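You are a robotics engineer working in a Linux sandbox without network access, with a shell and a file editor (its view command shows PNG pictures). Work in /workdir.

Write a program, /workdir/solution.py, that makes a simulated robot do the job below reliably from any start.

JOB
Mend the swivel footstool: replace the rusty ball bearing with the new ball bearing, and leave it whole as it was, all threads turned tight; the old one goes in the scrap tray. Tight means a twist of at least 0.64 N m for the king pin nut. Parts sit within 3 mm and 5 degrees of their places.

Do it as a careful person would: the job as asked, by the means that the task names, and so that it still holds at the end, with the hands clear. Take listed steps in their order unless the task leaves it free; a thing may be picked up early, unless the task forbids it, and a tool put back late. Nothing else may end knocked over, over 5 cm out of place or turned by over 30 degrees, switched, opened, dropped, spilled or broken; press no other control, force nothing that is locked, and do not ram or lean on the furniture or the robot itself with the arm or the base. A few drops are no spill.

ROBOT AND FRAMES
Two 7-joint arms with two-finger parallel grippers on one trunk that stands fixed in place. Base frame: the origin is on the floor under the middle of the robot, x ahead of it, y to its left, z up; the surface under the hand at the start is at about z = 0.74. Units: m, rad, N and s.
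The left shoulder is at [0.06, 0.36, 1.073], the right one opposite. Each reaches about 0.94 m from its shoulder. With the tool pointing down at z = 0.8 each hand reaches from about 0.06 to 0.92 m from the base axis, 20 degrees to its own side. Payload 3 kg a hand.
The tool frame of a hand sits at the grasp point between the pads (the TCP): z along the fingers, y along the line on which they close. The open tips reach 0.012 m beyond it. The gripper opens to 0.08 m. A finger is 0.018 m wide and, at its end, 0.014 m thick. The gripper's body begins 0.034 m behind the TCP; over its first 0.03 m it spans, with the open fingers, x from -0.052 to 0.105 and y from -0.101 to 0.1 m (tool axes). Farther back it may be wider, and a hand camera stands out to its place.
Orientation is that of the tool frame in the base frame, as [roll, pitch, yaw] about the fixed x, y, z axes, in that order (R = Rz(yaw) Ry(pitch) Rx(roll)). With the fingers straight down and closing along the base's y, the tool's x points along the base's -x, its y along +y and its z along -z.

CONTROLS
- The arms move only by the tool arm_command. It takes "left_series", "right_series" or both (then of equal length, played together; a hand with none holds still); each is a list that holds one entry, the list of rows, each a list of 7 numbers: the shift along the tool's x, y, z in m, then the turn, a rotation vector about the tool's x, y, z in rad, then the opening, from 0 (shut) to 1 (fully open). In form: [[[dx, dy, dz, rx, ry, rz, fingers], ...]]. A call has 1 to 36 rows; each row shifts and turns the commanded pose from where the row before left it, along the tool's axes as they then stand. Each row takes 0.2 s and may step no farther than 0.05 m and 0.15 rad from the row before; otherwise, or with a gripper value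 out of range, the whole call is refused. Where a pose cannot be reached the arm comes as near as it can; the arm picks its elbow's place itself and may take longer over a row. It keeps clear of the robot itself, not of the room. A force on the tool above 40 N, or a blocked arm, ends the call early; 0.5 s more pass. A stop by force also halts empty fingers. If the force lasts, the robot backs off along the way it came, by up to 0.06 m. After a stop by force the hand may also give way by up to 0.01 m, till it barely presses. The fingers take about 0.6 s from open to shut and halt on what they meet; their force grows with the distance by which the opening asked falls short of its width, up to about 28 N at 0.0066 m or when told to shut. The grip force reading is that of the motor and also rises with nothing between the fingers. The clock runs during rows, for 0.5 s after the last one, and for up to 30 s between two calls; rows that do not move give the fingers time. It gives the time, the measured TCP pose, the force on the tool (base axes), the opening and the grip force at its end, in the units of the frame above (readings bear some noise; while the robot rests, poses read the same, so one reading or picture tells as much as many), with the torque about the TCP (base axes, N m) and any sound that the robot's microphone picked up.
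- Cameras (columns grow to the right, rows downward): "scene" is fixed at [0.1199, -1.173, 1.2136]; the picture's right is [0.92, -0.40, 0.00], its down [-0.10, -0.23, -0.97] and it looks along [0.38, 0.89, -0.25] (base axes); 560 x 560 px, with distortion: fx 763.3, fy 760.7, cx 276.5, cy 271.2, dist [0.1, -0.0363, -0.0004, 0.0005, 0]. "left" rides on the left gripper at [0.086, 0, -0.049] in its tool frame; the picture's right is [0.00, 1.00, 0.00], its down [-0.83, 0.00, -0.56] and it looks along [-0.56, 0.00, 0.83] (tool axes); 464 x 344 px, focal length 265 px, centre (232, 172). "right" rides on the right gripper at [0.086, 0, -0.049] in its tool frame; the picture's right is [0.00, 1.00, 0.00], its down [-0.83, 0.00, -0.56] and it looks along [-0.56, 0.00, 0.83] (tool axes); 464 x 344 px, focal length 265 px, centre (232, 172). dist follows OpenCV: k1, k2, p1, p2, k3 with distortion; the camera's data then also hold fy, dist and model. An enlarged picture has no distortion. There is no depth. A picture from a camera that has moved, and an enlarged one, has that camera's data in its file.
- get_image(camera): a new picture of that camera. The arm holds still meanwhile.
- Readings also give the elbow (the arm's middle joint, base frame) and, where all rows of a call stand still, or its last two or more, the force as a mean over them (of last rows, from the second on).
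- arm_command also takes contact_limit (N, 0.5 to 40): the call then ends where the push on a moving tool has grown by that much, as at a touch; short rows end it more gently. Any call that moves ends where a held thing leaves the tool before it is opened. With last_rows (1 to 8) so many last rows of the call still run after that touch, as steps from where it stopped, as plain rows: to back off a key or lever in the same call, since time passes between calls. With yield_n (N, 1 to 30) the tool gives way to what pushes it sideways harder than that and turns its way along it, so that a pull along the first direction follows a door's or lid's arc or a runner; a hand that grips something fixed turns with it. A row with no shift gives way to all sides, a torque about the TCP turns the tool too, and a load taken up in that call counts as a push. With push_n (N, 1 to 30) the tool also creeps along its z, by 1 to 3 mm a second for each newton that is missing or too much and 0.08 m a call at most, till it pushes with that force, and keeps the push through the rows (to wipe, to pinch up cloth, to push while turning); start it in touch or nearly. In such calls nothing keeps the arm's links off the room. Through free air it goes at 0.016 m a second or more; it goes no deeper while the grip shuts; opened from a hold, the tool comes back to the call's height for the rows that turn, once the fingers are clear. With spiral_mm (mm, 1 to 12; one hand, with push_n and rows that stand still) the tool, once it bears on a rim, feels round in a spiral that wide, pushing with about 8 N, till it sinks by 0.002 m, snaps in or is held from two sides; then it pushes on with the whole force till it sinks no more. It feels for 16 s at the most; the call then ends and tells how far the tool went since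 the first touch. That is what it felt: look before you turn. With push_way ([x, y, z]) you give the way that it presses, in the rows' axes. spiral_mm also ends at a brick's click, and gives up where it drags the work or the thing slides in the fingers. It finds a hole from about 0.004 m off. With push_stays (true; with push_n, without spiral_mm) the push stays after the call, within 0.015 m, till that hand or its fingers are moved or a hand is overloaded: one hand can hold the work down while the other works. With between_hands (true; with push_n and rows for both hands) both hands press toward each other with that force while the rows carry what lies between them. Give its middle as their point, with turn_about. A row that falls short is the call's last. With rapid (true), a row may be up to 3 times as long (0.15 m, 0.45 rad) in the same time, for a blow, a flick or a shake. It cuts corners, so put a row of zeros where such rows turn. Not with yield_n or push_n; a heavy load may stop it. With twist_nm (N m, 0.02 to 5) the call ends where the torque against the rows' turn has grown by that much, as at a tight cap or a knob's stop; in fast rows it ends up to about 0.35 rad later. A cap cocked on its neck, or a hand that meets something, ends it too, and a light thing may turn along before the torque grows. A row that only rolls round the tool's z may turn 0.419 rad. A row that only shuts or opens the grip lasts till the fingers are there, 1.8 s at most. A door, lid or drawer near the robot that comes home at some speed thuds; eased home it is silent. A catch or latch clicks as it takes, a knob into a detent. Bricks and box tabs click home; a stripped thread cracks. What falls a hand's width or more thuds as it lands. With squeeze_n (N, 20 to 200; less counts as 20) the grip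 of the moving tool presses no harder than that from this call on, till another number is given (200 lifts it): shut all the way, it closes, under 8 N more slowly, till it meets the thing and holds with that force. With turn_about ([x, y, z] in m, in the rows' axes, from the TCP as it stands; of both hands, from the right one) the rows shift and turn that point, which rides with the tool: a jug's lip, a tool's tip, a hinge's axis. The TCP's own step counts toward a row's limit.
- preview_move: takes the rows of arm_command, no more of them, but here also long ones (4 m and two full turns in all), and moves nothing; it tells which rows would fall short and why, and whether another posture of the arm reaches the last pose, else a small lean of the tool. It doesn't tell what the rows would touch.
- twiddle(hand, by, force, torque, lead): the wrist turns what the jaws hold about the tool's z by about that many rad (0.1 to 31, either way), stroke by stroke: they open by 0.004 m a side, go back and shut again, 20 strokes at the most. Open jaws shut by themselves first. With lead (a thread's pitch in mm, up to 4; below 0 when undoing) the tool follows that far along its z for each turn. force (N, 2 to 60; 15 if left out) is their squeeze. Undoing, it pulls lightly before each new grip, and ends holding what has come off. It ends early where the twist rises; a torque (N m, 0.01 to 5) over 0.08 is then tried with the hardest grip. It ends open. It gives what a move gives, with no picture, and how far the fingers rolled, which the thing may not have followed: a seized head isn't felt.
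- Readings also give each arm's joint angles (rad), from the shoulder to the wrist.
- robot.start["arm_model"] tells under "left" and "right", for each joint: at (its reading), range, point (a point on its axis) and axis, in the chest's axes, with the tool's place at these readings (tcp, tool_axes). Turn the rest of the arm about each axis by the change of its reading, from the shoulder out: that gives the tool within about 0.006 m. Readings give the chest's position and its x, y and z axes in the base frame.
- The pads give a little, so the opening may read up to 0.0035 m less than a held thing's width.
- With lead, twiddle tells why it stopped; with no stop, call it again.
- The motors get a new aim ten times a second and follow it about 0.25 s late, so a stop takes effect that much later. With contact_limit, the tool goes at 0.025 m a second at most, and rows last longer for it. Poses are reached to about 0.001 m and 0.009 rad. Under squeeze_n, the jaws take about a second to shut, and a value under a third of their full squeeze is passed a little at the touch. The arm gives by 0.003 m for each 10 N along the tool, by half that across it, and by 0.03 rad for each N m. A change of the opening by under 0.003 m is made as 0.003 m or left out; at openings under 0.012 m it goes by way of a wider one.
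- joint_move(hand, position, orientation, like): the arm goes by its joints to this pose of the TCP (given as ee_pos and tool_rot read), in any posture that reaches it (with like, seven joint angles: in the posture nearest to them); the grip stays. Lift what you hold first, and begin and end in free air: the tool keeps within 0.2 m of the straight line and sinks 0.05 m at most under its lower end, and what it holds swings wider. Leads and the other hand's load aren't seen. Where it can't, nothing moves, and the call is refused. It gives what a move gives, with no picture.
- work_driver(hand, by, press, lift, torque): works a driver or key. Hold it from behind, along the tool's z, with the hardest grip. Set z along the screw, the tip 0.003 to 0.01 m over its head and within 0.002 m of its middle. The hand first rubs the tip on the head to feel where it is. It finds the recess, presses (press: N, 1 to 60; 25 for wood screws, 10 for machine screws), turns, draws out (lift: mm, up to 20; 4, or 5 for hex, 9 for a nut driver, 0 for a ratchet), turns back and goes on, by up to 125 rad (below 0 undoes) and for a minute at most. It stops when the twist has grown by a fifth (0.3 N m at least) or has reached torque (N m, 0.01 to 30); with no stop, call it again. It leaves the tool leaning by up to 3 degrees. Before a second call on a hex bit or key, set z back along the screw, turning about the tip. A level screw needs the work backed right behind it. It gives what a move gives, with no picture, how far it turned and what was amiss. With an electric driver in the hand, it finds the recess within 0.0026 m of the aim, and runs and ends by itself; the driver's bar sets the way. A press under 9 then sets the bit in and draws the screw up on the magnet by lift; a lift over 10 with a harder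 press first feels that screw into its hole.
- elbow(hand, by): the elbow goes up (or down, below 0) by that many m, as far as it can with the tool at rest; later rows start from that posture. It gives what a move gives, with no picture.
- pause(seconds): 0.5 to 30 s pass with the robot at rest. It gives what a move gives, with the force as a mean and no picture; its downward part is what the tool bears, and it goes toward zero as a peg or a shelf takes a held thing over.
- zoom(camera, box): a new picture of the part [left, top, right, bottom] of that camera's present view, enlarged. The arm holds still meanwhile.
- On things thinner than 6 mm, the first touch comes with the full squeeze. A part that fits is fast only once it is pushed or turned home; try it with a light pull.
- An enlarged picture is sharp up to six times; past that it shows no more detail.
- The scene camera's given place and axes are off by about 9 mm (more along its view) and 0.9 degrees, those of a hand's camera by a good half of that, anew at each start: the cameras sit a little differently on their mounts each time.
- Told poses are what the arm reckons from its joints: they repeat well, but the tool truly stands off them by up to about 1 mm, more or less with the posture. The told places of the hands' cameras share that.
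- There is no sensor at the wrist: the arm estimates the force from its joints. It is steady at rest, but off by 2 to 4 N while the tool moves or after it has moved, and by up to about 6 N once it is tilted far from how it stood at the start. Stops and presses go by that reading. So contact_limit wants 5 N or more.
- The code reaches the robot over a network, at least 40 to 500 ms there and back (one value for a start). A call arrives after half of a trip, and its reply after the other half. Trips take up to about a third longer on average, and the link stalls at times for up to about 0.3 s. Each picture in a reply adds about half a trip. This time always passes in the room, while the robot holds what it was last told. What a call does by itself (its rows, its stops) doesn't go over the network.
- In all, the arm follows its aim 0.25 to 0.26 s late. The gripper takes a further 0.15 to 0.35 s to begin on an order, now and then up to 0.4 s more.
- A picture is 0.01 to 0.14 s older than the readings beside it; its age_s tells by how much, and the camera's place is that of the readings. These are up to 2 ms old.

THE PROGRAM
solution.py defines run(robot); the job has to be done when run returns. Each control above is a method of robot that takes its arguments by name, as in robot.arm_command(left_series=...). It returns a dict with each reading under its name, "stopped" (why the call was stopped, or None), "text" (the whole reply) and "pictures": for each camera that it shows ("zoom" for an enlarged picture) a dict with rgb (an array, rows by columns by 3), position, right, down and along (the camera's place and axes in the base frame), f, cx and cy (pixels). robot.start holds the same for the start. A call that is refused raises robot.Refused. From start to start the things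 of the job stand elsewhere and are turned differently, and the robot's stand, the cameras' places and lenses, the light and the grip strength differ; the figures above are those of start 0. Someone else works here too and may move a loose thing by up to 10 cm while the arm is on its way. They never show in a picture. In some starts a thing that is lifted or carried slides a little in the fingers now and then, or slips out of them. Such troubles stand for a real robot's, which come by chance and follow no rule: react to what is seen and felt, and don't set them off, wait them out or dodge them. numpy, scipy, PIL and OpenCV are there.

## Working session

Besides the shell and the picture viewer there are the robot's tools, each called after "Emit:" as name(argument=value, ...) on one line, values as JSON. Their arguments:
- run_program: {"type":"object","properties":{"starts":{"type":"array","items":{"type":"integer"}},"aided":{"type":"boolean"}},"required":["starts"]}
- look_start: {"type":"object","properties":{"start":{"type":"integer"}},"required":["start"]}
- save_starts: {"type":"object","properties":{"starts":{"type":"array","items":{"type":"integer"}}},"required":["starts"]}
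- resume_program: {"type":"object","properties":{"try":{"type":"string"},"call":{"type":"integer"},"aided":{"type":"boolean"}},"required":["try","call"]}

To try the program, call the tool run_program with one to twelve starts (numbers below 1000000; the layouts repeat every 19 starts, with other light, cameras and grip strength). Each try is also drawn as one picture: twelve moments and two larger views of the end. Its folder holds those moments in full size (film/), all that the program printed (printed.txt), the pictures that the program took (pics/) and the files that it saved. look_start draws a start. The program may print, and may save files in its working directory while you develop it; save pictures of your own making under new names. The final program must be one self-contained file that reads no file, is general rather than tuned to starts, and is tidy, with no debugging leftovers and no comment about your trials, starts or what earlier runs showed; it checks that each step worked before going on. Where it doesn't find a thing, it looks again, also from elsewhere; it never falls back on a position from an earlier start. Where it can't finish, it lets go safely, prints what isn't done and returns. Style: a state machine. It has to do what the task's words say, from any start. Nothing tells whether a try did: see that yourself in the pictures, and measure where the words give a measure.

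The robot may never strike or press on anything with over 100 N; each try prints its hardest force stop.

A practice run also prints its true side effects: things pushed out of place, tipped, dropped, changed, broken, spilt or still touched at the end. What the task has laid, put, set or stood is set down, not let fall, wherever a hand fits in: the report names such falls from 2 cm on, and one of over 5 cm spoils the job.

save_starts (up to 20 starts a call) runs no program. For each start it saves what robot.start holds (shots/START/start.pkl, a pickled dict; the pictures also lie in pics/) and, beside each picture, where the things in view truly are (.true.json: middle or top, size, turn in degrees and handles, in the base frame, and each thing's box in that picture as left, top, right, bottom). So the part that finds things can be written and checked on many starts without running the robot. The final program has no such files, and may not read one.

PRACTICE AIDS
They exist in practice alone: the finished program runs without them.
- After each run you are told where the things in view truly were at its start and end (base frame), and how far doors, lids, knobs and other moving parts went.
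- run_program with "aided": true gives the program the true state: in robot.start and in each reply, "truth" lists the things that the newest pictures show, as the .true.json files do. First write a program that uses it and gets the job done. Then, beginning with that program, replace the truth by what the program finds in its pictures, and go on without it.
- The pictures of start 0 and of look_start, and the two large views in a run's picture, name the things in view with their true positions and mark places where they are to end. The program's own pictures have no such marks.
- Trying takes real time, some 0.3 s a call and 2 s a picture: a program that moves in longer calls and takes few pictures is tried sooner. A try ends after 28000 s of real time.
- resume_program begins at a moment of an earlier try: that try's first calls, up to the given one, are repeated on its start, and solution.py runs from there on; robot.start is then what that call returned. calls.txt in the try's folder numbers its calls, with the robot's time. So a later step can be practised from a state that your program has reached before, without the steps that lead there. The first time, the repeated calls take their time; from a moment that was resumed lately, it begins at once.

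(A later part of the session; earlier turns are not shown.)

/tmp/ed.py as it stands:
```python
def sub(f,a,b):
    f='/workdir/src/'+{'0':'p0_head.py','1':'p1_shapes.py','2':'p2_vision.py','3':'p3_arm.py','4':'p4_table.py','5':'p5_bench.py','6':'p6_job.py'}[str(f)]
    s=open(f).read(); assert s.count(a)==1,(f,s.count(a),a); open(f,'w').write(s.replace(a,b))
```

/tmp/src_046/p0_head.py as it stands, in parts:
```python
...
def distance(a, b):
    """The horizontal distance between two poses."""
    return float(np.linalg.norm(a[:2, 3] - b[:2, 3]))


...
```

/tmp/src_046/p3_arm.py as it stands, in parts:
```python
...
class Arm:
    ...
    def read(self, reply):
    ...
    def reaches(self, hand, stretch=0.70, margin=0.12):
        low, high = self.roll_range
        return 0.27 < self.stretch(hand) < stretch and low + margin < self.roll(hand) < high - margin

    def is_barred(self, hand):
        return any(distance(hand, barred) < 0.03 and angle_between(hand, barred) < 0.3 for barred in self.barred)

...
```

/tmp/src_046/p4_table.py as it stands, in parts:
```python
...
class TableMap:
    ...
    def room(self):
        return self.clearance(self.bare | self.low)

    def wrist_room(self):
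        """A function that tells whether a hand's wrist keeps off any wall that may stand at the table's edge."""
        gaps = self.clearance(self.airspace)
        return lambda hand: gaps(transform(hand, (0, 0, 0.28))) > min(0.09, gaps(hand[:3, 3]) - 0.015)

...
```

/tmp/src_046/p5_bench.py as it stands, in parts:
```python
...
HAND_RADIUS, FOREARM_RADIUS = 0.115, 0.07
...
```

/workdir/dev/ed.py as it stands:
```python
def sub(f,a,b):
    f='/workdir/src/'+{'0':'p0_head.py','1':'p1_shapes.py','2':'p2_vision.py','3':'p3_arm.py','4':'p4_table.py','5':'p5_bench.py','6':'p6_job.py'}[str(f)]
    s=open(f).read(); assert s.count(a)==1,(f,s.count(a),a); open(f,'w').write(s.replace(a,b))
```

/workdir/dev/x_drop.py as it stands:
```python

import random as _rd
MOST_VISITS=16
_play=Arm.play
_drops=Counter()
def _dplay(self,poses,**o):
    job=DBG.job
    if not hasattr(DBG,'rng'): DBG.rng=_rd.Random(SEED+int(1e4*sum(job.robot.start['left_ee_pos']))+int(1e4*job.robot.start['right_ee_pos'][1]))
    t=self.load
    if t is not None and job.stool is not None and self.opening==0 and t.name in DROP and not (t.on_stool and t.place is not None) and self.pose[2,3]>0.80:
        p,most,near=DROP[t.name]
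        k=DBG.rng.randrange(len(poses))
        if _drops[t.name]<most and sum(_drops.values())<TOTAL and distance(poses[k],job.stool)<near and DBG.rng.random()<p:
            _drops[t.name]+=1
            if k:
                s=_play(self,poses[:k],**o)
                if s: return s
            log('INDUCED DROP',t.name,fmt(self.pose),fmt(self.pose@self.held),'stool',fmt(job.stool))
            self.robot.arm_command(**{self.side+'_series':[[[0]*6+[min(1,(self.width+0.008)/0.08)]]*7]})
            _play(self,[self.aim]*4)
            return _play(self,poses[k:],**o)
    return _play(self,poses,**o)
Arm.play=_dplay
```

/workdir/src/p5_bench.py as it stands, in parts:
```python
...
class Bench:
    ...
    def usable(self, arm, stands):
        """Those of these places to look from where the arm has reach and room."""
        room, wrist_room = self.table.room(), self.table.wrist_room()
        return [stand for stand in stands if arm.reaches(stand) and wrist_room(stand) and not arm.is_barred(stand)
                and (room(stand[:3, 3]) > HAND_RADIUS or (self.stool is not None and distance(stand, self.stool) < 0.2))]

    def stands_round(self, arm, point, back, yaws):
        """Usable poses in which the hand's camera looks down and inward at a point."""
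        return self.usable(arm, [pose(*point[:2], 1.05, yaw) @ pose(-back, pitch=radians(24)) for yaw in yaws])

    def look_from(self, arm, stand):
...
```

```bash
cd /workdir && python3 - <<'E'
exec(open('dev/ed.py').read())
sub(5,'''        room, wrist_room = self.table.room(), self.table.wrist_room()
        return [stand for stand in stands if arm.reaches(stand) and wrist_room(stand) and not arm.is_barred(stand)
                and (room(stand[:3, 3]) > HAND_RADIUS or (self.stool is not None and distance(stand, self.stool) < 0.2))]
''','''        room, wrist_room = self.table.room(), self.table.wrist_room()

        def is_roomy(stand):
            return room(stand[:3, 3]) > HAND_RADIUS or (self.stool is not None and distance(stand, self.stool) < 0.2)

        return [stand for stand in stands
                if arm.reaches(stand) and is_roomy(stand) and wrist_room(stand) and not arm.is_barred(stand)]
''')
E
(echo "SEED=11; TOTAL=3; DROP={'nut':(0.08,1,0.6),'cross':(0.08,1,0.6),'ring':(0.09,1,0.6),'rusty bearing':(0.14,1,0.6),'new bearing':(0.1,1,0.6),'seat':(0.05,1,0.6)}; STOP_AT=None"; cat dev/x_drop.py) > /tmp/x.py; ./build.sh /tmp/x.py; cat dev/dbg.py; cat /tmp/lg.sh
```

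```text
np.set_printoptions(precision=2, suppress=True, linewidth=200)
import pickle as _pk, time as _tm
class _D:
    def __init__(s): s.reply={}; s.n=0; s.truth=[]; s.f=open('log.txt','w'); s.meta=[]; s.t0=_tm.time()
    def picture(s,reply,arm):
        s.n+=1; s.truth=reply.get('truth',[])
        p=[v for v in reply['pictures'].values()][0]
        s.meta.append(dict(n=s.n,side=arm.side,width=arm.width,mount=arm.camera.mount.copy(),on_hand=arm.camera.on_hand,hand=arm.pose,tints=list(arm.camera.table_tints),position=np.array(p['position']),f=p['f'],truth=s.truth))
        _pk.dump(s.meta,open('meta.pkl','wb'))
    def true(s,name):
        return ' '.join('TRUE(%s %s° tilt %s)'%(' '.join('%.0f'%(1000*c) for c in t['centre']),t['yaw'],t['tilt']) for t in s.truth if t['name']==_NAMES.get(name) and 'centre' in t)
_NAMES={'seat':'round wooden seat','nut':'king pin nut','cross':'seat cross','ring':'bearing ring','rusty bearing':'rusty ball bearing','new bearing':'new ball bearing','spanner':'spanner','tray':'scrap tray','base':'footstool base','king pin':'footstool base'}
DBG=_D()
def log(*a): print('%6.1f p%d'%(DBG.reply.get('time',0),DBG.n),*a,file=DBG.f,flush=True)
def fmt(T): return 'None' if T is None else '(%.1f %.1f %.1f|%.1f° t%.1f)'%(*(T[:3,3]*1000),math.degrees(yaw_of(T)),math.degrees(tilt_of(T)))
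import faulthandler as _fh, traceback as _tb, resource as _rs
_fh.enable(DBG.f)
RESUME=None; STOP_AT=None; CALL0=0
_STATIC={'name','shape','height','cell','period','footprint','grips','width','standoff','seated','detail','robot','team','lookouts','things','arms','sweep','mishaps','roll_sense','tumbles','mishaps'}
class _Proxy:
    def __init__(s,r): s._r=r; s.n=CALL0; s.start=r.start; s.Refused=r.Refused
    def __getattr__(s,k):
        f=getattr(s._r,k)
        def g(**kw):
            s.n+=1
            return f(**kw)
        return g
def _objs(job): return {**{'T'+t.name:t for t in job.things+[job.base]},**{'A'+a.side:a for a in job.arms},**{'C'+a.side:a.camera for a in job.arms},'table':job.table,'job':job}
def _state(job,state,stop=True):
    DBG.state=state
    log('STATE',state.__name__,'call',job.robot.n,'real %.0f'%(_tm.time()-DBG.t0),'rss %d'%(_rs.getrusage(0).ru_maxrss/1000))
    objs=_objs(job); it=job.interrupted; job.interrupted=it and it.__name__; ids={id(o):k for k,o in objs.items()}
    class P(_pk.Pickler):
        def persistent_id(s,o): return ids.get(id(o))
    data={k:{a:(tuple(v) if isinstance(v,Outline) else v) for a,v in o.__dict__.items() if (a not in _STATIC or (a=='width' and k[0]=='A') or (k=='Tspanner' and a in('shape','detail','grips'))) and not (k=='table' and a=='points')} for k,o in objs.items()}
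    with open('state_%d.pkl'%job.robot.n,'wb') as f: P(f).dump((state.__name__,data))
    job.interrupted=it
    if stop and state.__name__==STOP_AT: raise _Done()
class _Done(Exception): pass
def _resume(job,state):
    DBG.job=job
    if not RESUME: return state
    objs=_objs(job)
    class U(_pk.Unpickler):
        def persistent_load(s,k): return objs[k]
    name,data=U(open(RESUME,'rb')).load()
    for k,d in data.items(): objs[k].__dict__.update(d)
    job.spanner.shape,job.spanner.detail=Outline(*job.spanner.shape),Outline(*job.spanner.detail)
    job.interrupted=job.interrupted and getattr(job,job.interrupted)
    for a in job.arms: a.read(DBG.now)
    if not job.table.airspace.any(): job.table.airspace=cv2.fillConvexPoly(np.zeros(job.table.bare.shape,np.uint8),cv2.convexHull(cv2.findNonZero((job.table.bare|job.table.within((0.1,0.0),0.55)).astype(np.uint8))),1)>0
    return getattr(job,name)
_run=run
def run(robot):
    robot=_Proxy(robot); DBG.now=robot.start
    if RESUME: robot.start=_pk.load(open(RESUME.rsplit('/',1)[0]+'/start.pkl','rb'))
    _pk.dump({k:v for k,v in robot.start.items()},open('start.pkl','wb'))
    try: _run(robot)
    except _Done: pass
    except BaseException:
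        log(_tb.format_exc()); raise
    log('END real %.0f'%(_tm.time()-DBG.t0))
def _checkpoint(job): _state(job,DBG.state,False)

def _peek(job,arm):
    r=job.robot._r.get_image(camera='scene'); 
    from PIL import Image as _I
    _I.fromarray(r['pictures']['scene']['rgb']).save('peek_%d.png'%job.robot.n); job.robot.n+=1
    log('peek',job.robot.n-1,[(t['centre'],t['yaw'],t['tilt']) for t in r.get('truth',[]) if t['name']=='spanner'])
#!/bin/bash
# lg.sh run from to : condensed log
grep -a -v "^ *[0-9.]* p[0-9]* \(tint\|other way\|candidates\|SOUND\|sight left cross\|strokes\|weave\|press \|eased\)" /workdir/runs/$1/log.txt | awk -v a=${2:-0} -v b=${3:-99999} '$1>=a && $1<=b' | cut -c1-190
```

Emit:
run_program(starts=[61,64,62,67,71,72,73,74,75,76,77,78], aided=true)

```text
start 61: the program ran to its end; ended at 1415 s after 679 calls; force stops 0; side effects: none; picture: runs/046_start61/film.png
truly, at the start (base frame, m): footstool base middle [0.677, 0.189, 0.812], turned -85.0 degrees; new ball bearing middle [0.762, -0.062, 0.745], turned -79.0 degrees; bearing ring middle [0.677, 0.189, 0.862], turned -85.0 degrees; seat cross middle [0.677, 0.189, 0.871], turned -85.0 degrees; round wooden seat middle [0.677, 0.189, 0.886], turned -85.0 degrees; king pin nut middle [0.677, 0.189, 0.88], turned -85.0 degrees; rusty ball bearing middle [0.677, 0.189, 0.853], turned -85.0 degrees; swivel scrap top [0.794, -0.294, 0.744], turned -103.0 degrees; spanner middle [0.609, -0.216, 0.745], turned -56.0 degrees; scrap tray middle [0.794, -0.294, 0.752], turned -103.0 degrees; leaflet middle [0.979, -0.199, 0.873], turned -91.0 degrees
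truly, at the end (base frame, m): footstool base middle [0.677, 0.189, 0.812], turned -85.0 degrees; new ball bearing middle [0.678, 0.189, 0.853], turned -27.0 degrees; bearing ring middle [0.678, 0.189, 0.862], turned -80.0 degrees; seat cross middle [0.678, 0.189, 0.871], turned -175.0 degrees; round wooden seat middle [0.678, 0.189, 0.886], turned -86.0 degrees; king pin nut middle [0.677, 0.189, 0.88], turned 48.0 degrees; rusty ball bearing middle [0.794, -0.294, 0.749], turned -179.0 degrees; swivel scrap top [0.794, -0.294, 0.744], turned -103.0 degrees; spanner middle [0.609, -0.217, 0.745], turned -55.0 degrees
Trying again, since the ring slipped out of the fingers.
Trying again, since the rusty bearing slipped out of the fingers.
Trying again, since the rusty bearing slipped out of the fingers.
Trying again, since the rusty bearing slipped out of the fingers.
Trying again, since the cross slipped out of the fingers.
The footstool is mended.

start 64: the program ran to its end; ended at 1839 s after 855 calls; force stops 0; side effects: none; picture: runs/046_start64/film.png
truly, at the start (base frame, m): footstool base middle [0.585, 0.172, 0.812], turned -20.0 degrees; new ball bearing middle [0.69, -0.076, 0.745], turned -119.0 degrees; seat cross middle [0.585, 0.172, 0.871], turned -20.0 degrees; round wooden seat middle [0.585, 0.172, 0.886], turned -20.0 degrees; swivel scrap top [0.692, -0.274, 0.744], turned -99.0 degrees; leaflet middle [0.911, -0.228, 0.873], turned -93.0 degrees; spanner middle [0.578, -0.211, 0.745], turned -86.0 degrees; scrap tray middle [0.692, -0.274, 0.752], turned -99.0 degrees
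truly, at the end (base frame, m): footstool base middle [0.585, 0.172, 0.812], turned -20.0 degrees; bearing ring middle [0.585, 0.172, 0.862], turned 76.0 degrees; seat cross middle [0.585, 0.171, 0.871], turned -21.0 degrees; round wooden seat middle [0.585, 0.171, 0.886], turned -20.0 degrees; king pin nut middle [0.585, 0.172, 0.88], turned 97.0 degrees; rusty ball bearing middle [0.692, -0.274, 0.749], turned -99.0 degrees; swivel scrap top [0.692, -0.274, 0.744], turned -99.0 degrees; spanner middle [0.579, -0.211, 0.745], turned -87.0 degrees
Trying again, since the rusty bearing slipped out of the fingers.
Trying again, since the fingers missed the ring.
Trying again, since the ring is not where it was.
Trying again, since the spanner slipped out of the fingers.
Trying again, since the right arm was stopped: stopped in row 6 (left hand): the held thing left the tool; the commanded pose is now the measured one.
Trying again, since the spanner slipped out of the fingers.
Trying again, since the right arm fell short of its way.
Trying again, since the spanner slipped out of the fingers.
Trying again, since the fingers missed the spanner.
Trying again, since the spanner is not where it was.
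The footstool is mended.

start 62: the program ran to its end; ended at 1221 s after 613 calls; force stops 0; side effects: none; picture: runs/046_start62/film.png
truly, at the start (base frame, m): footstool base middle [0.77, 0.299, 0.812], turned -82.0 degrees; new ball bearing middle [0.767, -0.019, 0.745], turned -123.0 degrees; bearing ring middle [0.77, 0.299, 0.862], turned -82.0 degrees; seat cross middle [0.77, 0.299, 0.871], turned -82.0 degrees; round wooden seat middle [0.77, 0.299, 0.886], turned -82.0 degrees; rusty ball bearing middle [0.77, 0.299, 0.853], turned -82.0 degrees; swivel scrap top [0.769, -0.163, 0.744], turned -115.0 degrees; spanner middle [0.618, -0.084, 0.745], turned -79.0 degrees
truly, at the end (base frame, m): footstool base middle [0.769, 0.299, 0.812], turned -82.0 degrees; new ball bearing middle [0.769, 0.299, 0.853], turned -147.0 degrees; bearing ring middle [0.77, 0.299, 0.862], turned -109.0 degrees; seat cross middle [0.77, 0.298, 0.871], turned -171.0 degrees; round wooden seat middle [0.77, 0.298, 0.886], turned -82.0 degrees; rusty ball bearing middle [0.77, -0.163, 0.749], turned 170.0 degrees; swivel scrap top [0.769, -0.163, 0.744], turned -115.0 degrees
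Trying again, since the spanner slipped out of the fingers.
Trying again, since the cross slipped out of the fingers.
Trying again, since the rusty bearing slipped out of the fingers.
Trying again, since the new bearing slipped out of the fingers.
The footstool is mended.

start 67: the program ran to its end; ended at 1065 s after 529 calls; force stops 0; side effects: none; picture: runs/046_start67/film.png
truly, at the start (base frame, m): footstool base middle [0.64, 0.352, 0.812], turned -121.0 degrees; new ball bearing middle [0.699, 0.08, 0.745], turned -105.0 degrees; seat cross middle [0.64, 0.352, 0.871], turned -121.0 degrees; round wooden seat middle [0.64, 0.352, 0.886], turned -121.0 degrees; king pin nut middle [0.64, 0.352, 0.88], turned -121.0 degrees; swivel scrap top [0.755, -0.107, 0.744], turned -104.0 degrees; spanner middle [0.579, 0.014, 0.745], turned -117.0 degrees
truly, at the end (base frame, m): footstool base middle [0.641, 0.352, 0.812], turned -121.0 degrees; bearing ring middle [0.641, 0.352, 0.862], turned -124.0 degrees; seat cross middle [0.641, 0.352, 0.871], turned -121.0 degrees; round wooden seat middle [0.641, 0.353, 0.886], turned -121.0 degrees; rusty ball bearing middle [0.753, -0.107, 0.749], turned 150.0 degrees; swivel scrap top [0.755, -0.107, 0.744], turned -104.0 degrees
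Trying again, since the rusty bearing slipped out of the fingers.
Trying again, since the new bearing slipped out of the fingers.
Trying again, since the ring slipped out of the fingers.
The footstool is mended.

start 71: the program ran to its end; ended at 1160 s after 565 calls; force stops 0; side effects: none; picture: runs/046_start71/film.png
truly, at the start (base frame, m): footstool base middle [0.685, 0.153, 0.812], turned -62.0 degrees; new ball bearing middle [0.613, -0.14, 0.745], turned -52.0 degrees; bearing ring middle [0.685, 0.153, 0.862], turned -62.0 degrees; seat cross middle [0.685, 0.153, 0.871], turned -62.0 degrees; round wooden seat middle [0.685, 0.153, 0.886], turned -62.0 degrees; rusty ball bearing middle [0.685, 0.153, 0.853], turned -62.0 degrees; swivel scrap top [0.691, -0.266, 0.744], turned -106.0 degrees; spanner middle [0.528, -0.183, 0.745], turned -88.0 degrees; scrap tray middle [0.691, -0.266, 0.752], turned -106.0 degrees; leaflet middle [0.895, -0.272, 0.873], turned -82.0 degrees
truly, at the end (base frame, m): footstool base middle [0.683, 0.153, 0.812], turned -62.0 degrees; new ball bearing middle [0.684, 0.153, 0.853], turned -28.0 degrees; bearing ring middle [0.684, 0.153, 0.862], turned -65.0 degrees; seat cross middle [0.684, 0.153, 0.871], turned -62.0 degrees; round wooden seat middle [0.684, 0.153, 0.886], turned -62.0 degrees; king pin nut middle [0.683, 0.153, 0.88], turned 44.0 degrees; rusty ball bearing middle [0.691, -0.266, 0.749], turned -147.0 degrees; swivel scrap top [0.691, -0.266, 0.744], turned -106.0 degrees; spanner middle [0.528, -0.183, 0.745], turned -88.0 degrees
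Trying again, since the ring slipped out of the fingers.
Trying again, since the rusty bearing is not where it was.
Trying again, since the cross slipped out of the fingers.
The footstool is mended.

start 72: the program ran to its end; ended at 1439 s after 580 calls; force stops 1, the hardest at 40 N; side effects: none; picture: runs/046_start72/film.png
truly, at the start (base frame, m): footstool base middle [0.797, 0.282, 0.812], turned 12.0 degrees; new ball bearing middle [0.764, 0.039, 0.745], turned -112.0 degrees; seat cross middle [0.797, 0.282, 0.871], turned 12.0 degrees; round wooden seat middle [0.797, 0.282, 0.886], turned 12.0 degrees; swivel scrap top [0.74, -0.116, 0.744], turned -108.0 degrees; spanner middle [0.626, -0.05, 0.745], turned -94.0 degrees
truly, at the end (base frame, m): footstool base middle [0.797, 0.282, 0.812], turned 12.0 degrees; bearing ring middle [0.798, 0.282, 0.862], turned 14.0 degrees; seat cross middle [0.796, 0.282, 0.871], turned 13.0 degrees; round wooden seat middle [0.797, 0.282, 0.886], turned 13.0 degrees; rusty ball bearing middle [0.74, -0.117, 0.749], turned -86.0 degrees; swivel scrap top [0.74, -0.116, 0.744], turned -108.0 degrees
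Trying again, since the cross slipped out of the fingers.
The footstool is mended.

start 73: the program ran to its end; ended at 1369 s after 574 calls; force stops 0; side effects: none; picture: runs/046_start73/film.png
truly, at the start (base frame, m): footstool base middle [0.634, 0.318, 0.812], turned -50.0 degrees; new ball bearing middle [0.701, 0.044, 0.745], turned -82.0 degrees; seat cross middle [0.634, 0.318, 0.871], turned -50.0 degrees; round wooden seat middle [0.634, 0.318, 0.886], turned -50.0 degrees; king pin nut middle [0.634, 0.318, 0.88], turned -50.0 degrees; swivel scrap top [0.707, -0.099, 0.744], turned -91.0 degrees; spanner middle [0.551, -0.016, 0.745], turned -60.0 degrees; scrap tray middle [0.707, -0.099, 0.752], turned -91.0 degrees
truly, at the end (base frame, m): footstool base middle [0.63, 0.317, 0.812], turned -49.0 degrees; bearing ring middle [0.631, 0.317, 0.862], turned -130.0 degrees; seat cross middle [0.63, 0.317, 0.871], turned -139.0 degrees; round wooden seat middle [0.63, 0.318, 0.886], turned -50.0 degrees; king pin nut middle [0.63, 0.317, 0.88], turned 53.0 degrees; rusty ball bearing middle [0.707, -0.099, 0.749], turned -134.0 degrees; swivel scrap top [0.707, -0.099, 0.744], turned -91.0 degrees
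Trying again, since the new bearing slipped out of the fingers.
Trying again, since the ring slipped out of the fingers.
Trying again, since the fingers missed the cross.
Trying again, since the cross is not where it was.
Trying again, since the cross slipped out of the fingers.
The footstool is mended.

start 74: the program ran to its end; ended at 1093 s after 523 calls; force stops 0; side effects: none; picture: runs/046_start74/film.png
truly, at the start (base frame, m): footstool base middle [0.719, 0.366, 0.812], turned -68.0 degrees; new ball bearing middle [0.792, 0.119, 0.745], turned -115.0 degrees; seat cross middle [0.719, 0.366, 0.871], turned -68.0 degrees; round wooden seat middle [0.719, 0.366, 0.886], turned -68.0 degrees; king pin nut middle [0.719, 0.366, 0.88], turned -68.0 degrees; swivel scrap top [0.726, -0.06, 0.744], turned -87.0 degrees; spanner middle [0.602, 0.021, 0.745], turned -102.0 degrees
truly, at the end (base frame, m): footstool base middle [0.719, 0.366, 0.812], turned -68.0 degrees; bearing ring middle [0.719, 0.366, 0.862], turned -70.0 degrees; seat cross middle [0.718, 0.367, 0.871], turned -158.0 degrees; round wooden seat middle [0.719, 0.367, 0.886], turned -68.0 degrees; king pin nut middle [0.719, 0.366, 0.88], turned 0.0 degrees; rusty ball bearing middle [0.726, -0.061, 0.749], turned -156.0 degrees; swivel scrap top [0.726, -0.06, 0.744], turned -87.0 degrees
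Trying again, since the seat slipped out of the fingers.
Trying again, since the cross slipped out of the fingers.
Trying again, since the new bearing slipped out of the fingers.
The footstool is mended.

start 75: the program ran to its end; ended at 1453 s after 646 calls; force stops 0; side effects: none; picture: runs/046_start75/film.png
truly, at the start (base frame, m): footstool base middle [0.799, 0.236, 0.812], turned -6.0 degrees; new ball bearing middle [0.75, -0.055, 0.745], turned -107.0 degrees; seat cross middle [0.799, 0.236, 0.871], turned -6.0 degrees; round wooden seat middle [0.799, 0.236, 0.886], turned -6.0 degrees; swivel scrap top [0.756, -0.232, 0.744], turned -105.0 degrees; spanner middle [0.618, -0.192, 0.745], turned -83.0 degrees; scrap tray middle [0.756, -0.232, 0.752], turned -105.0 degrees
truly, at the end (base frame, m): footstool base middle [0.798, 0.236, 0.812], turned -6.0 degrees; bearing ring middle [0.798, 0.236, 0.862], turned -15.0 degrees; seat cross middle [0.799, 0.235, 0.871], turned -97.0 degrees; round wooden seat middle [0.799, 0.235, 0.886], turned -7.0 degrees; rusty ball bearing middle [0.758, -0.232, 0.749], turned -95.0 degrees; swivel scrap top [0.756, -0.232, 0.744], turned -105.0 degrees
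Trying again, since the cross slipped out of the fingers.
Trying again, since the rusty bearing slipped out of the fingers.
Trying again, since the new bearing slipped out of the fingers.
Trying again, since the new bearing slipped out of the fingers.
Trying again, since the ring slipped out of the fingers.
The footstool is mended.

start 76: the program ran to its end; ended at 1382 s after 708 calls; force stops 0; side effects: none; picture: runs/046_start76/film.png
truly, at the start (base frame, m): footstool base middle [0.582, 0.16, 0.812], turned -78.0 degrees; new ball bearing middle [0.629, -0.108, 0.745], turned -116.0 degrees; seat cross middle [0.582, 0.16, 0.871], turned -78.0 degrees; round wooden seat middle [0.582, 0.16, 0.886], turned -78.0 degrees; swivel scrap top [0.64, -0.254, 0.744], turned -83.0 degrees; spanner middle [0.495, -0.21, 0.745], turned -111.0 degrees; scrap tray middle [0.64, -0.254, 0.752], turned -83.0 degrees; leaflet middle [0.823, -0.259, 0.873], turned -89.0 degrees
truly, at the end (base frame, m): footstool base middle [0.577, 0.158, 0.812], turned -78.0 degrees; bearing ring middle [0.577, 0.158, 0.862], turned -91.0 degrees; seat cross middle [0.577, 0.159, 0.871], turned -78.0 degrees; round wooden seat middle [0.577, 0.158, 0.886], turned -79.0 degrees; king pin nut middle [0.577, 0.158, 0.88], turned 34.0 degrees; rusty ball bearing middle [0.64, -0.254, 0.749], turned -128.0 degrees; swivel scrap top [0.64, -0.254, 0.744], turned -83.0 degrees; spanner middle [0.495, -0.211, 0.745], turned -110.0 degrees; scrap tray middle [0.64, -0.254, 0.752], turned -83.0 degrees
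Trying again, since the rusty bearing slipped out of the fingers.
Trying again, since the ring slipped out of the fingers.
Trying again, since the nut slipped out of the fingers.
Trying again, since the right arm fell short of its way.
Trying again, since the right arm fell short of its way.
Trying again, since the right arm fell short of its way.
Trying again, since the right arm fell short of its way.
The footstool is mended.

start 77: the program ran to its end; ended at 1306 s after 635 calls; force stops 0; side effects: swivel worn was dropped, not set down; picture: runs/046_start77/film.png
truly, at the start (base frame, m): footstool base middle [0.572, 0.247, 0.812], turned 5.0 degrees; new ball bearing middle [0.743, 0.01, 0.745], turned -92.0 degrees; bearing ring middle [0.572, 0.247, 0.862], turned 5.0 degrees; seat cross middle [0.572, 0.247, 0.871], turned 5.0 degrees; round wooden seat middle [0.572, 0.247, 0.886], turned 5.0 degrees; king pin nut middle [0.572, 0.247, 0.88], turned 5.0 degrees; swivel scrap top [0.715, -0.127, 0.744], turned -86.0 degrees; spanner middle [0.587, -0.032, 0.745], turned -85.0 degrees
truly, at the end (base frame, m): footstool base middle [0.572, 0.246, 0.812], turned 4.0 degrees; bearing ring middle [0.572, 0.246, 0.862], turned 1.0 degrees; seat cross middle [0.572, 0.246, 0.871], turned 2.0 degrees; round wooden seat middle [0.572, 0.246, 0.886], turned 3.0 degrees; king pin nut middle [0.572, 0.246, 0.88], turned 168.0 degrees; rusty ball bearing middle [0.713, -0.121, 0.749], turned -56.0 degrees; swivel scrap top [0.715, -0.127, 0.744], turned -86.0 degrees
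Trying again, since the nut slipped out of the fingers.
Trying again, since the rusty bearing slipped out of the fingers.
Trying again, since the fingers came down on top of the new bearing.
Trying again, since the new bearing is not where it was.
Trying again, since the new bearing slipped out of the fingers.
The footstool is mended.

start 78: the program ran to its end; ended at 1788 s after 915 calls; force stops 1, the hardest at 40 N; side effects: none; picture: runs/046_start78/film.png
truly, at the start (base frame, m): footstool base middle [0.785, 0.167, 0.812], turned -19.0 degrees; new ball bearing middle [0.701, -0.126, 0.745], turned -69.0 degrees; seat cross middle [0.785, 0.167, 0.871], turned -19.0 degrees; round wooden seat middle [0.785, 0.167, 0.886], turned -19.0 degrees; king pin nut middle [0.785, 0.167, 0.88], turned -19.0 degrees; swivel scrap top [0.677, -0.242, 0.744], turned -90.0 degrees; spanner middle [0.556, -0.2, 0.745], turned -76.0 degrees; scrap tray middle [0.677, -0.242, 0.752], turned -90.0 degrees; leaflet middle [0.897, -0.273, 0.873], turned -91.0 degrees
truly, at the end (base frame, m): footstool base middle [0.783, 0.168, 0.812], turned -19.0 degrees; bearing ring middle [0.783, 0.167, 0.862], turned -45.0 degrees; seat cross middle [0.782, 0.167, 0.871], turned -19.0 degrees; round wooden seat middle [0.782, 0.168, 0.886], turned -19.0 degrees; rusty ball bearing middle [0.677, -0.241, 0.749], turned -89.0 degrees; swivel scrap top [0.677, -0.242, 0.744], turned -90.0 degrees; spanner middle [0.555, -0.201, 0.745], turned -75.0 degrees
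Trying again, since the spanner slipped out of the fingers.
Trying again, since the left arm was stopped: stopped in row 6 (right hand): the force on the tool passed its limit at 40 N (the readings are from after the stop); the commanded pose is now the measured one.
Trying again, since the spanner slipped out of the fingers.
Trying again, since the spanner slipped out of the fingers.
Trying again, since the rusty bearing slipped out of the fingers.
Trying again, since the ring is not where it was.
Trying again, since the ring is not where it was.
Trying again, since the spanner slipped out of the fingers.
Trying again, since the seat does not go into its place.
The footstool is mended.
```

```bash
cd /workdir; for s in 61 64 62 67 71 72 73 74 75 76 77 78; do echo "== $s"; grep -a "INDUCED\|SETBACK\|STUCK\|UNWIND\|SHORT\| STOP " runs/046_start$s/log.txt | grep -av "touch\|twist\|the push" | cut -c1-210; echo "JOINTS $(grep -ac JOINTS runs/046_start$s/log.txt) ELBOW $(grep -ac ELBOW runs/046_start$s/log.txt) REACH $(grep -ac REACH runs/046_start$s/log.txt)"; done
```

```text
== 61
 536.5 p58 left STOP it has come off its thread and is still held (676.9 189.1 900.7|115.8° t0.9) [-0.3  0.  -2.3]
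 608.1 p64 INDUCED DROP ring (445.6 184.7 820.3|-24.2° t0.5) (446.1 185.1 816.6|-24.0° t0.3) stool (677.3 189.7 885.0|-85.4° t0.0)
 612.9 p64 SETBACK the ring slipped out of the fingers 
 639.5 p67 INDUCED DROP rusty bearing (676.4 189.8 923.7|-10.5° t0.2) (675.9 189.7 919.3|-10.4° t0.0) stool (677.3 189.7 885.0|-85.4° t0.0)
 644.4 p67 SETBACK the rusty bearing slipped out of the fingers 
 658.8 p69 left STOP stopped in row 5 (left hand): the held thing left the tool; the commanded pose is now the measured one (676.1 189.9 879.0|-14.9° t0.1) [ 0.1  0.3 -2.1]
 658.8 p69 SETBACK the rusty bearing slipped out of the fingers 
 716.8 p74 right STOP stopped in row 10 (right hand): the held thing left the tool; the commanded pose is now the measured one (672.9 -188.9 935.3|8.7° t0.2) [-0.5 -0.9 -0.6]
 716.8 p74 SETBACK the rusty bearing slipped out of the fingers 
 883.9 p92 INDUCED DROP cross (686.2 275.0 948.9|9.8° t0.3) (685.7 274.8 942.6|-35.1° t0.1) stool (677.0 189.6 885.0|-85.4° t0.0)
 888.4 p92 SETBACK the cross slipped out of the fingers 
JOINTS 17 ELBOW 0 REACH 0
== 64
 521.8 p58 left STOP it has come off its thread and is still held (584.4 172.6 901.9|111.4° t0.1) [-0.1 -1.3 -0.9]
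 659.3 p70 INDUCED DROP rusty bearing (460.7 -25.3 936.7|45.4° t0.2) (460.4 -25.4 932.3|45.8° t0.2) stool (585.6 172.6 884.7|-19.6° t0.0)
 664.1 p70 SETBACK the rusty bearing slipped out of the fingers 
 767.0 p81 SETBACK the fingers missed the ring 
 775.4 p82 SETBACK the ring is not where it was 
1078.0 p104 left STOP stopped in row 5 (left hand): the held thing left the tool; the commanded pose is now the measured one (624.0 394.0 771.3|-176.1° t0.1) [-0.3 -1.5 -1.3]
1078.0 p104 SETBACK the spanner slipped out of the fingers 
1197.1 p115 right STOP stopped in row 6 (left hand): the held thing left the tool; the commanded pose is now the measured one (431.0 -212.9 1007.4|27.5° t27.7) [ 0.5 -0.3 -0.3]
1197.1 p115 SETBACK the right arm was stopped: stopped in row 6 (left hand): the held thing left the tool; the commanded pose is now the measured one 
1198.2 p115 SETBACK the spanner slipped out of the fingers 
1198.2 p115 UNWIND right (431.3 -214.9 1007.1|27.5° t27.6) [ 2.38  0.27 -2.33  2.48 -2.28 -0.59  2.06]
1199.1 p115 SHORT right (500.0 -359.9 1100.0|0.0° t0.0) (431.3 -214.9 1007.1|27.5° t27.6) [2.384, 0.274, -2.332, 2.484, -2.276, -0.588, 2.063]
1204.4 p115 SETBACK the right arm fell short of its way 
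1376.1 p128 left STOP stopped in row 8 (left hand): the held thing left the tool; the commanded pose is now the measured one (611.5 284.2 922.8|81.7° t1.3) [-1.2 -0.5 -1.2]
1376.1 p128 SETBACK the spanner slipped out of the fingers 
1433.5 p134 SETBACK the fingers missed the spanner 
1448.7 p136 SETBACK the spanner is not where it was 
1707.6 p163 UNWIND right (414.3 18.7 966.6|47.2° t39.5) [ 0.02  0.09  0.62  2.34 -2.18 -0.08  2.  ]
JOINTS 42 ELBOW 1 REACH 1
== 62
 171.1 p43 right STOP stopped in row 3 (right hand): the held thing left the tool; the commanded pose is now the measured one (619.4 -94.1 858.3|101.0° t0.1) [1.2 0.8 1.6]
 171.1 p43 SETBACK the spanner slipped out of the fingers 
 542.7 p63 left STOP it has come off its thread and is still held (769.3 299.3 899.3|108.8° t0.0) [-0.1 -1.2  2.2]
 577.0 p66 left STOP stopped in row 11 (left hand): the held thing left the tool; the commanded pose is now the measured one (504.7 245.5 935.2|-14.6° t0.6) [-2.2 -3.4  2. ]
 577.0 p66 SETBACK the cross slipped out of the fingers 
 622.8 p72 INDUCED DROP rusty bearing (769.6 299.3 923.5|-7.3° t0.4) (769.9 299.8 918.2|-7.2° t0.5) stool (770.3 299.1 884.7|-82.2° t0.0)
 627.4 p72 SETBACK the rusty bearing slipped out of the fingers 
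 750.4 p86 INDUCED DROP new bearing (769.7 298.8 948.6|-4.8° t0.2) (769.9 298.8 945.2|-4.9° t0.0) stool (770.0 299.1 884.7|-82.2° t0.0)
 755.4 p86 SETBACK the new bearing slipped out of the fingers 
JOINTS 11 ELBOW 0 REACH 0
== 67
 446.1 p55 left STOP it has come off its thread and is still held (640.7 352.0 898.8|131.1° t0.5) [ 0.5  0.4 -1.6]
 535.8 p64 INDUCED DROP rusty bearing (588.8 214.5 935.6|-14.5° t0.5) (589.1 213.9 931.6|-14.7° t0.2) stool (640.9 351.9 884.4|-120.4° t0.0)
 540.1 p64 SETBACK the rusty bearing slipped out of the fingers 
 645.4 p77 INDUCED DROP new bearing (641.2 351.3 949.2|-1.1° t0.6) (640.6 351.2 945.4|-1.0° t0.3) stool (641.3 351.7 884.4|-120.4° t0.0)
 650.5 p77 SETBACK the new bearing slipped out of the fingers 
 670.0 p81 INDUCED DROP ring (642.6 352.0 950.0|-0.7° t0.3) (641.7 352.0 946.1|-0.4° t0.2) stool (641.0 352.0 884.4|-120.4° t0.0)
 674.7 p81 SETBACK the ring slipped out of the fingers 
JOINTS 6 ELBOW 1 REACH 0
== 71
 490.7 p58 left STOP it has come off its thread and is still held (683.5 153.7 899.7|114.2° t0.3) [-0.5 -1.2 -2. ]
 557.6 p64 INDUCED DROP ring (486.9 142.3 937.4|-27.3° t0.2) (487.1 142.3 932.4|-27.3° t0.3) stool (684.7 153.6 884.6|-62.0° t0.0)
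 562.2 p64 SETBACK the ring slipped out of the fingers 
 602.1 p70 SETBACK the rusty bearing is not where it was 
 757.7 p87 INDUCED DROP cross (684.4 154.1 899.3|-5.0° t0.2) (684.3 154.2 895.1|-49.9° t0.2) stool (684.2 153.6 884.6|-62.0° t0.0)
 762.3 p87 SETBACK the cross slipped out of the fingers 
JOINTS 18 ELBOW 0 REACH 0
== 72
 263.7 p45 left STOP stopped in row 1 (left hand): the force on the tool passed its limit at 40 N (the readings are from after the stop); the commanded pose is now the mea (461.5 6.3 752.8|42.9° t0.2) [ 0. -1. 
 606.9 p57 left STOP it has come off its thread and is still held (797.2 283.6 901.8|104.1° t0.8) [ 0.1 -0.2 -1.9]
 645.1 p60 INDUCED DROP cross (797.6 284.1 922.3|-0.1° t0.4) (797.4 284.2 918.2|45.1° t0.1) stool (797.9 282.9 885.3|12.8° t0.0)
 650.6 p60 SETBACK the cross slipped out of the fingers 
JOINTS 18 ELBOW 0 REACH 0
== 73
 539.2 p55 left STOP it has come off its thread and is still held (633.4 317.4 902.0|129.2° t0.3) [ 0.6  1.4 -1.2]
 738.0 p73 INDUCED DROP new bearing (634.2 317.2 928.3|-4.0° t0.2) (634.3 317.3 925.7|-3.6° t0.3) stool (634.0 318.0 885.3|-50.1° t0.0)
 743.1 p73 SETBACK the new bearing slipped out of the fingers 
 768.4 p75 INDUCED DROP ring (592.7 132.6 943.1|-23.2° t0.2) (592.5 132.8 937.6|-23.2° t0.3) stool (634.0 318.0 885.3|-50.1° t0.0)
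 773.6 p75 SETBACK the ring slipped out of the fingers 
 849.1 p82 SETBACK the fingers missed the cross 
 859.2 p83 SETBACK the cross is not where it was 
 918.7 p88 INDUCED DROP cross (634.1 317.3 901.6|94.7° t0.4) (633.9 318.2 896.2|-39.6° t0.4) stool (633.5 318.8 885.3|-50.1° t0.0)
 924.0 p88 SETBACK the cross slipped out of the fingers 
JOINTS 22 ELBOW 4 REACH 0
== 74
 106.7 p30 INDUCED DROP seat (515.0 564.1 960.0|18.6° t0.4) (515.2 564.0 968.0|18.5° t0.2) stool (718.9 366.2 884.0|-68.3° t0.0)
 111.0 p30 SETBACK the seat slipped out of the fingers 
 452.5 p56 left STOP it has come off its thread and is still held (718.9 366.2 900.4|131.9° t0.5) [ 1.4 -0.4 -1.4]
 486.2 p59 INDUCED DROP cross (529.6 198.5 935.7|-19.7° t0.4) (529.3 198.4 930.6|-65.0° t0.1) stool (719.1 365.8 885.1|-68.3° t0.0)
 490.9 p59 SETBACK the cross slipped out of the fingers 
 655.9 p78 INDUCED DROP new bearing (720.7 366.5 899.7|0.5° t0.3) (720.5 366.4 897.1|0.4° t0.2) stool (719.8 366.4 885.1|-68.3° t0.0)
 660.5 p78 SETBACK the new bearing slipped out of the fingers 
JOINTS 15 ELBOW 0 REACH 0
== 75
 574.1 p57 left STOP it has come off its thread and is still held (798.0 235.5 898.9|96.0° t0.3) [ 0.5  0.4 -0.5]
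 612.3 p60 INDUCED DROP cross (536.1 185.8 935.5|-20.3° t0.1) (536.4 186.3 930.9|-65.1° t0.1) stool (799.0 235.3 885.0|-6.5° t0.0)
 617.4 p60 SETBACK the cross slipped out of the fingers 
 671.9 p66 INDUCED DROP rusty bearing (798.9 236.5 924.8|-6.5° t0.4) (798.5 236.7 919.8|-6.5° t0.0) stool (799.0 235.3 885.0|-6.5° t0.0)
 677.0 p66 SETBACK the rusty bearing slipped out of the fingers 
 813.9 p78 left STOP stopped in row 4 (left hand): the held thing left the tool; the commanded pose is now the measured one (459.7 5.2 894.7|-47.7° t0.4) [ 0.6  1.3 -0.4]
 813.9 p78 SETBACK the new bearing slipped out of the fingers 
 842.5 p81 left STOP stopped in row 10 (left hand): the held thing left the tool; the commanded pose is now the measured one (460.1 4.2 787.4|-45.1° t0.0) [ 0.8  0.7 -0.5]
 842.5 p81 SETBACK the new bearing slipped out of the fingers 
 919.6 p90 INDUCED DROP ring (798.3 235.6 927.7|-9.2° t0.2) (798.5 235.6 924.2|-9.3° t0.2) stool (798.8 235.4 885.0|-6.5° t0.0)
 924.7 p90 SETBACK the ring slipped out of the fingers 
JOINTS 2 ELBOW 0 REACH 0
== 76
 508.9 p58 left STOP it has come off its thread and is still held (580.2 160.0 898.3|82.3° t0.3) [ 0.4 -1.1  0.5]
 632.1 p70 INDUCED DROP rusty bearing (497.3 -70.5 935.9|38.3° t0.1) (497.6 -71.3 931.5|38.3° t0.2) stool (581.4 160.1 885.1|-78.7° t0.0)
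 636.6 p70 SETBACK the rusty bearing slipped out of the fingers 
 720.6 p81 INDUCED DROP ring (369.8 79.1 936.8|-26.8° t0.1) (369.3 78.8 932.7|-26.9° t0.0) stool (581.2 160.2 885.1|-78.7° t0.0)
 725.0 p81 SETBACK the ring slipped out of the fingers 
 763.5 p86 left STOP stopped in row 3 (left hand): it sank and bears again, or is held from two sides; the commanded pose is now the measured one (577.5 158.8 870.9|-21.1° t0.4) [-0.4 -0.5 -1.4]
 829.0 p94 INDUCED DROP nut (577.3 160.5 908.1|83.6° t0.4) (577.1 159.3 902.8|53.5° t0.1) stool (577.4 158.7 885.1|-78.7° t0.0)
 833.0 p94 SETBACK the nut slipped out of the fingers 
1129.0 p111 SHORT right (440.0 -480.0 1060.0|0.0° t0.0) (420.8 -145.4 993.1|31.9° t27.5) [2.243, 0.384, -2.009, 2.47, -2.143, -0.569, 2.077]
1129.0 p111 SETBACK the right arm fell short of its way 
1130.2 p112 UNWIND right (420.8 -145.0 993.2|32.0° t27.5) [ 2.24  0.39 -2.    2.47 -2.15 -0.57  2.08]
1131.1 p112 SHORT right (500.0 -360.0 1100.0|0.0° t0.0) (421.7 -148.0 993.1|32.0° t27.5) [2.236, 0.382, -2.009, 2.47, -2.147, -0.571, 2.072]
1135.7 p112 SETBACK the right arm fell short of its way 
1196.1 p117 SHORT right (440.0 -480.0 1060.0|-0.0° t0.0) (420.3 -149.7 994.3|31.8° t27.9) [2.265, 0.382, -2.044, 2.482, -2.138, -0.567, 2.058]
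1196.1 p117 SETBACK the right arm fell short of its way 
1197.1 p118 UNWIND right (420.6 -149.7 994.3|31.8° t27.8) [ 2.26  0.38 -2.04  2.48 -2.14 -0.57  2.06]
1198.0 p118 SHORT right (500.0 -360.0 1100.0|0.0° t0.0) (422.1 -153.1 994.2|31.4° t27.5) [2.243, 0.384, -2.03, 2.477, -2.145, -0.576, 2.066]
1203.0 p118 SETBACK the right arm fell short of its way 
JOINTS 49 ELBOW 22 REACH 4
== 77
 303.9 p53 UNWIND left (609.7 471.0 936.0|11.2° t1.2) [ 2.16 -0.29 -2.35  2.17 -0.3   0.76  0.2 ]
 524.3 p58 left STOP it has come off its thread and is still held (572.4 246.6 900.7|86.6° t0.6) [-0.3  1.  -2.3]
 532.3 p58 INDUCED DROP nut (414.7 379.0 881.8|93.3° t0.2) (414.6 379.0 876.8|63.3° t0.2) stool (573.2 246.6 885.2|3.8° t0.0)
 536.9 p58 SETBACK the nut slipped out of the fingers 
 672.8 p80 INDUCED DROP rusty bearing (712.9 -121.7 866.3|4.4° t0.0) (712.6 -121.8 861.0|4.8° t0.0) stool (573.2 246.6 885.2|3.8° t0.0)
 677.7 p80 SETBACK the rusty bearing slipped out of the fingers 
 712.1 p84 SETBACK the fingers came down on top of the new bearing 
 720.4 p85 SETBACK the new bearing is not where it was 
 750.2 p90 INDUCED DROP new bearing (573.5 247.0 906.8|-12.5° t0.1) (573.3 247.0 904.4|-12.4° t0.1) stool (573.2 246.5 885.2|3.8° t0.0)
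 754.7 p90 SETBACK the new bearing slipped out of the fingers 
 804.6 p94 left STOP stopped in row 3 (left hand): it sank and bears again, or is held from two sides; the commanded pose is now the measured one (572.7 246.2 870.4|-13.0° t0.3) [-1.6  0.4 -1.3]
JOINTS 39 ELBOW 3 REACH 0
== 78
 171.7 p42 right STOP stopped in row 3 (right hand): the held thing left the tool; the commanded pose is now the measured one (557.1 -209.4 852.8|103.8° t0.1) [ 0.4  1.  -1.5]
 171.7 p42 SETBACK the spanner slipped out of the fingers 
 306.3 p55 left STOP stopped in row 6 (right hand): the force on the tool passed its limit at 40 N (the readings are from after the stop); the commanded pose is now the me (765.2 254.3 892.1|100.0° t1.6) [-2.3 
 306.3 p55 SETBACK the left arm was stopped: stopped in row 6 (right hand): the force on the tool passed its limit at 40 N (the readings are from after the stop); the commanded pose is now the measured one 
 377.0 p60 left STOP stopped in row 17 (left hand): the held thing left the tool; the commanded pose is now the measured one (742.5 320.0 940.8|-8.6° t2.3) [ 0.2 -3.2  1.4]
 377.0 p60 SETBACK the spanner slipped out of the fingers 
 406.1 p65 left STOP stopped in row 22 (left hand): the held thing left the tool; the commanded pose is now the measured one (760.3 380.4 936.9|-148.2° t0.2) [-0.7 -0.8  0.3]
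 406.1 p65 SETBACK the spanner slipped out of the fingers 
 625.9 p73 left STOP it has come off its thread and is still held (785.3 168.5 902.0|97.5° t0.2) [-1.6 -0.5 -0.5]
 723.9 p82 INDUCED DROP rusty bearing (459.8 5.5 907.9|-41.9° t0.4) (459.7 5.5 903.0|-41.7° t0.1) stool (785.8 168.1 885.9|-19.7° t0.0)
 728.5 p82 SETBACK the rusty bearing slipped out of the fingers 
 848.4 p96 SETBACK the ring is not where it was 
 882.0 p106 SETBACK the ring is not where it was 
1340.1 p168 left STOP stopped in row 4 (left hand): the held thing left the tool; the commanded pose is now the measured one (770.7 273.1 940.1|103.1° t1.8) [-1.  -0.7 -0.7]
1340.1 p168 SETBACK the spanner slipped out of the fingers 
1670.2 p199 INDUCED DROP seat (785.0 166.7 916.6|-78.1° t0.2) (785.0 167.5 926.5|-78.4° t0.3) stool (785.9 168.6 885.9|-19.7° t0.0)
1732.8 p201 SETBACK the seat does not go into its place 
JOINTS 15 ELBOW 0 REACH 0
```

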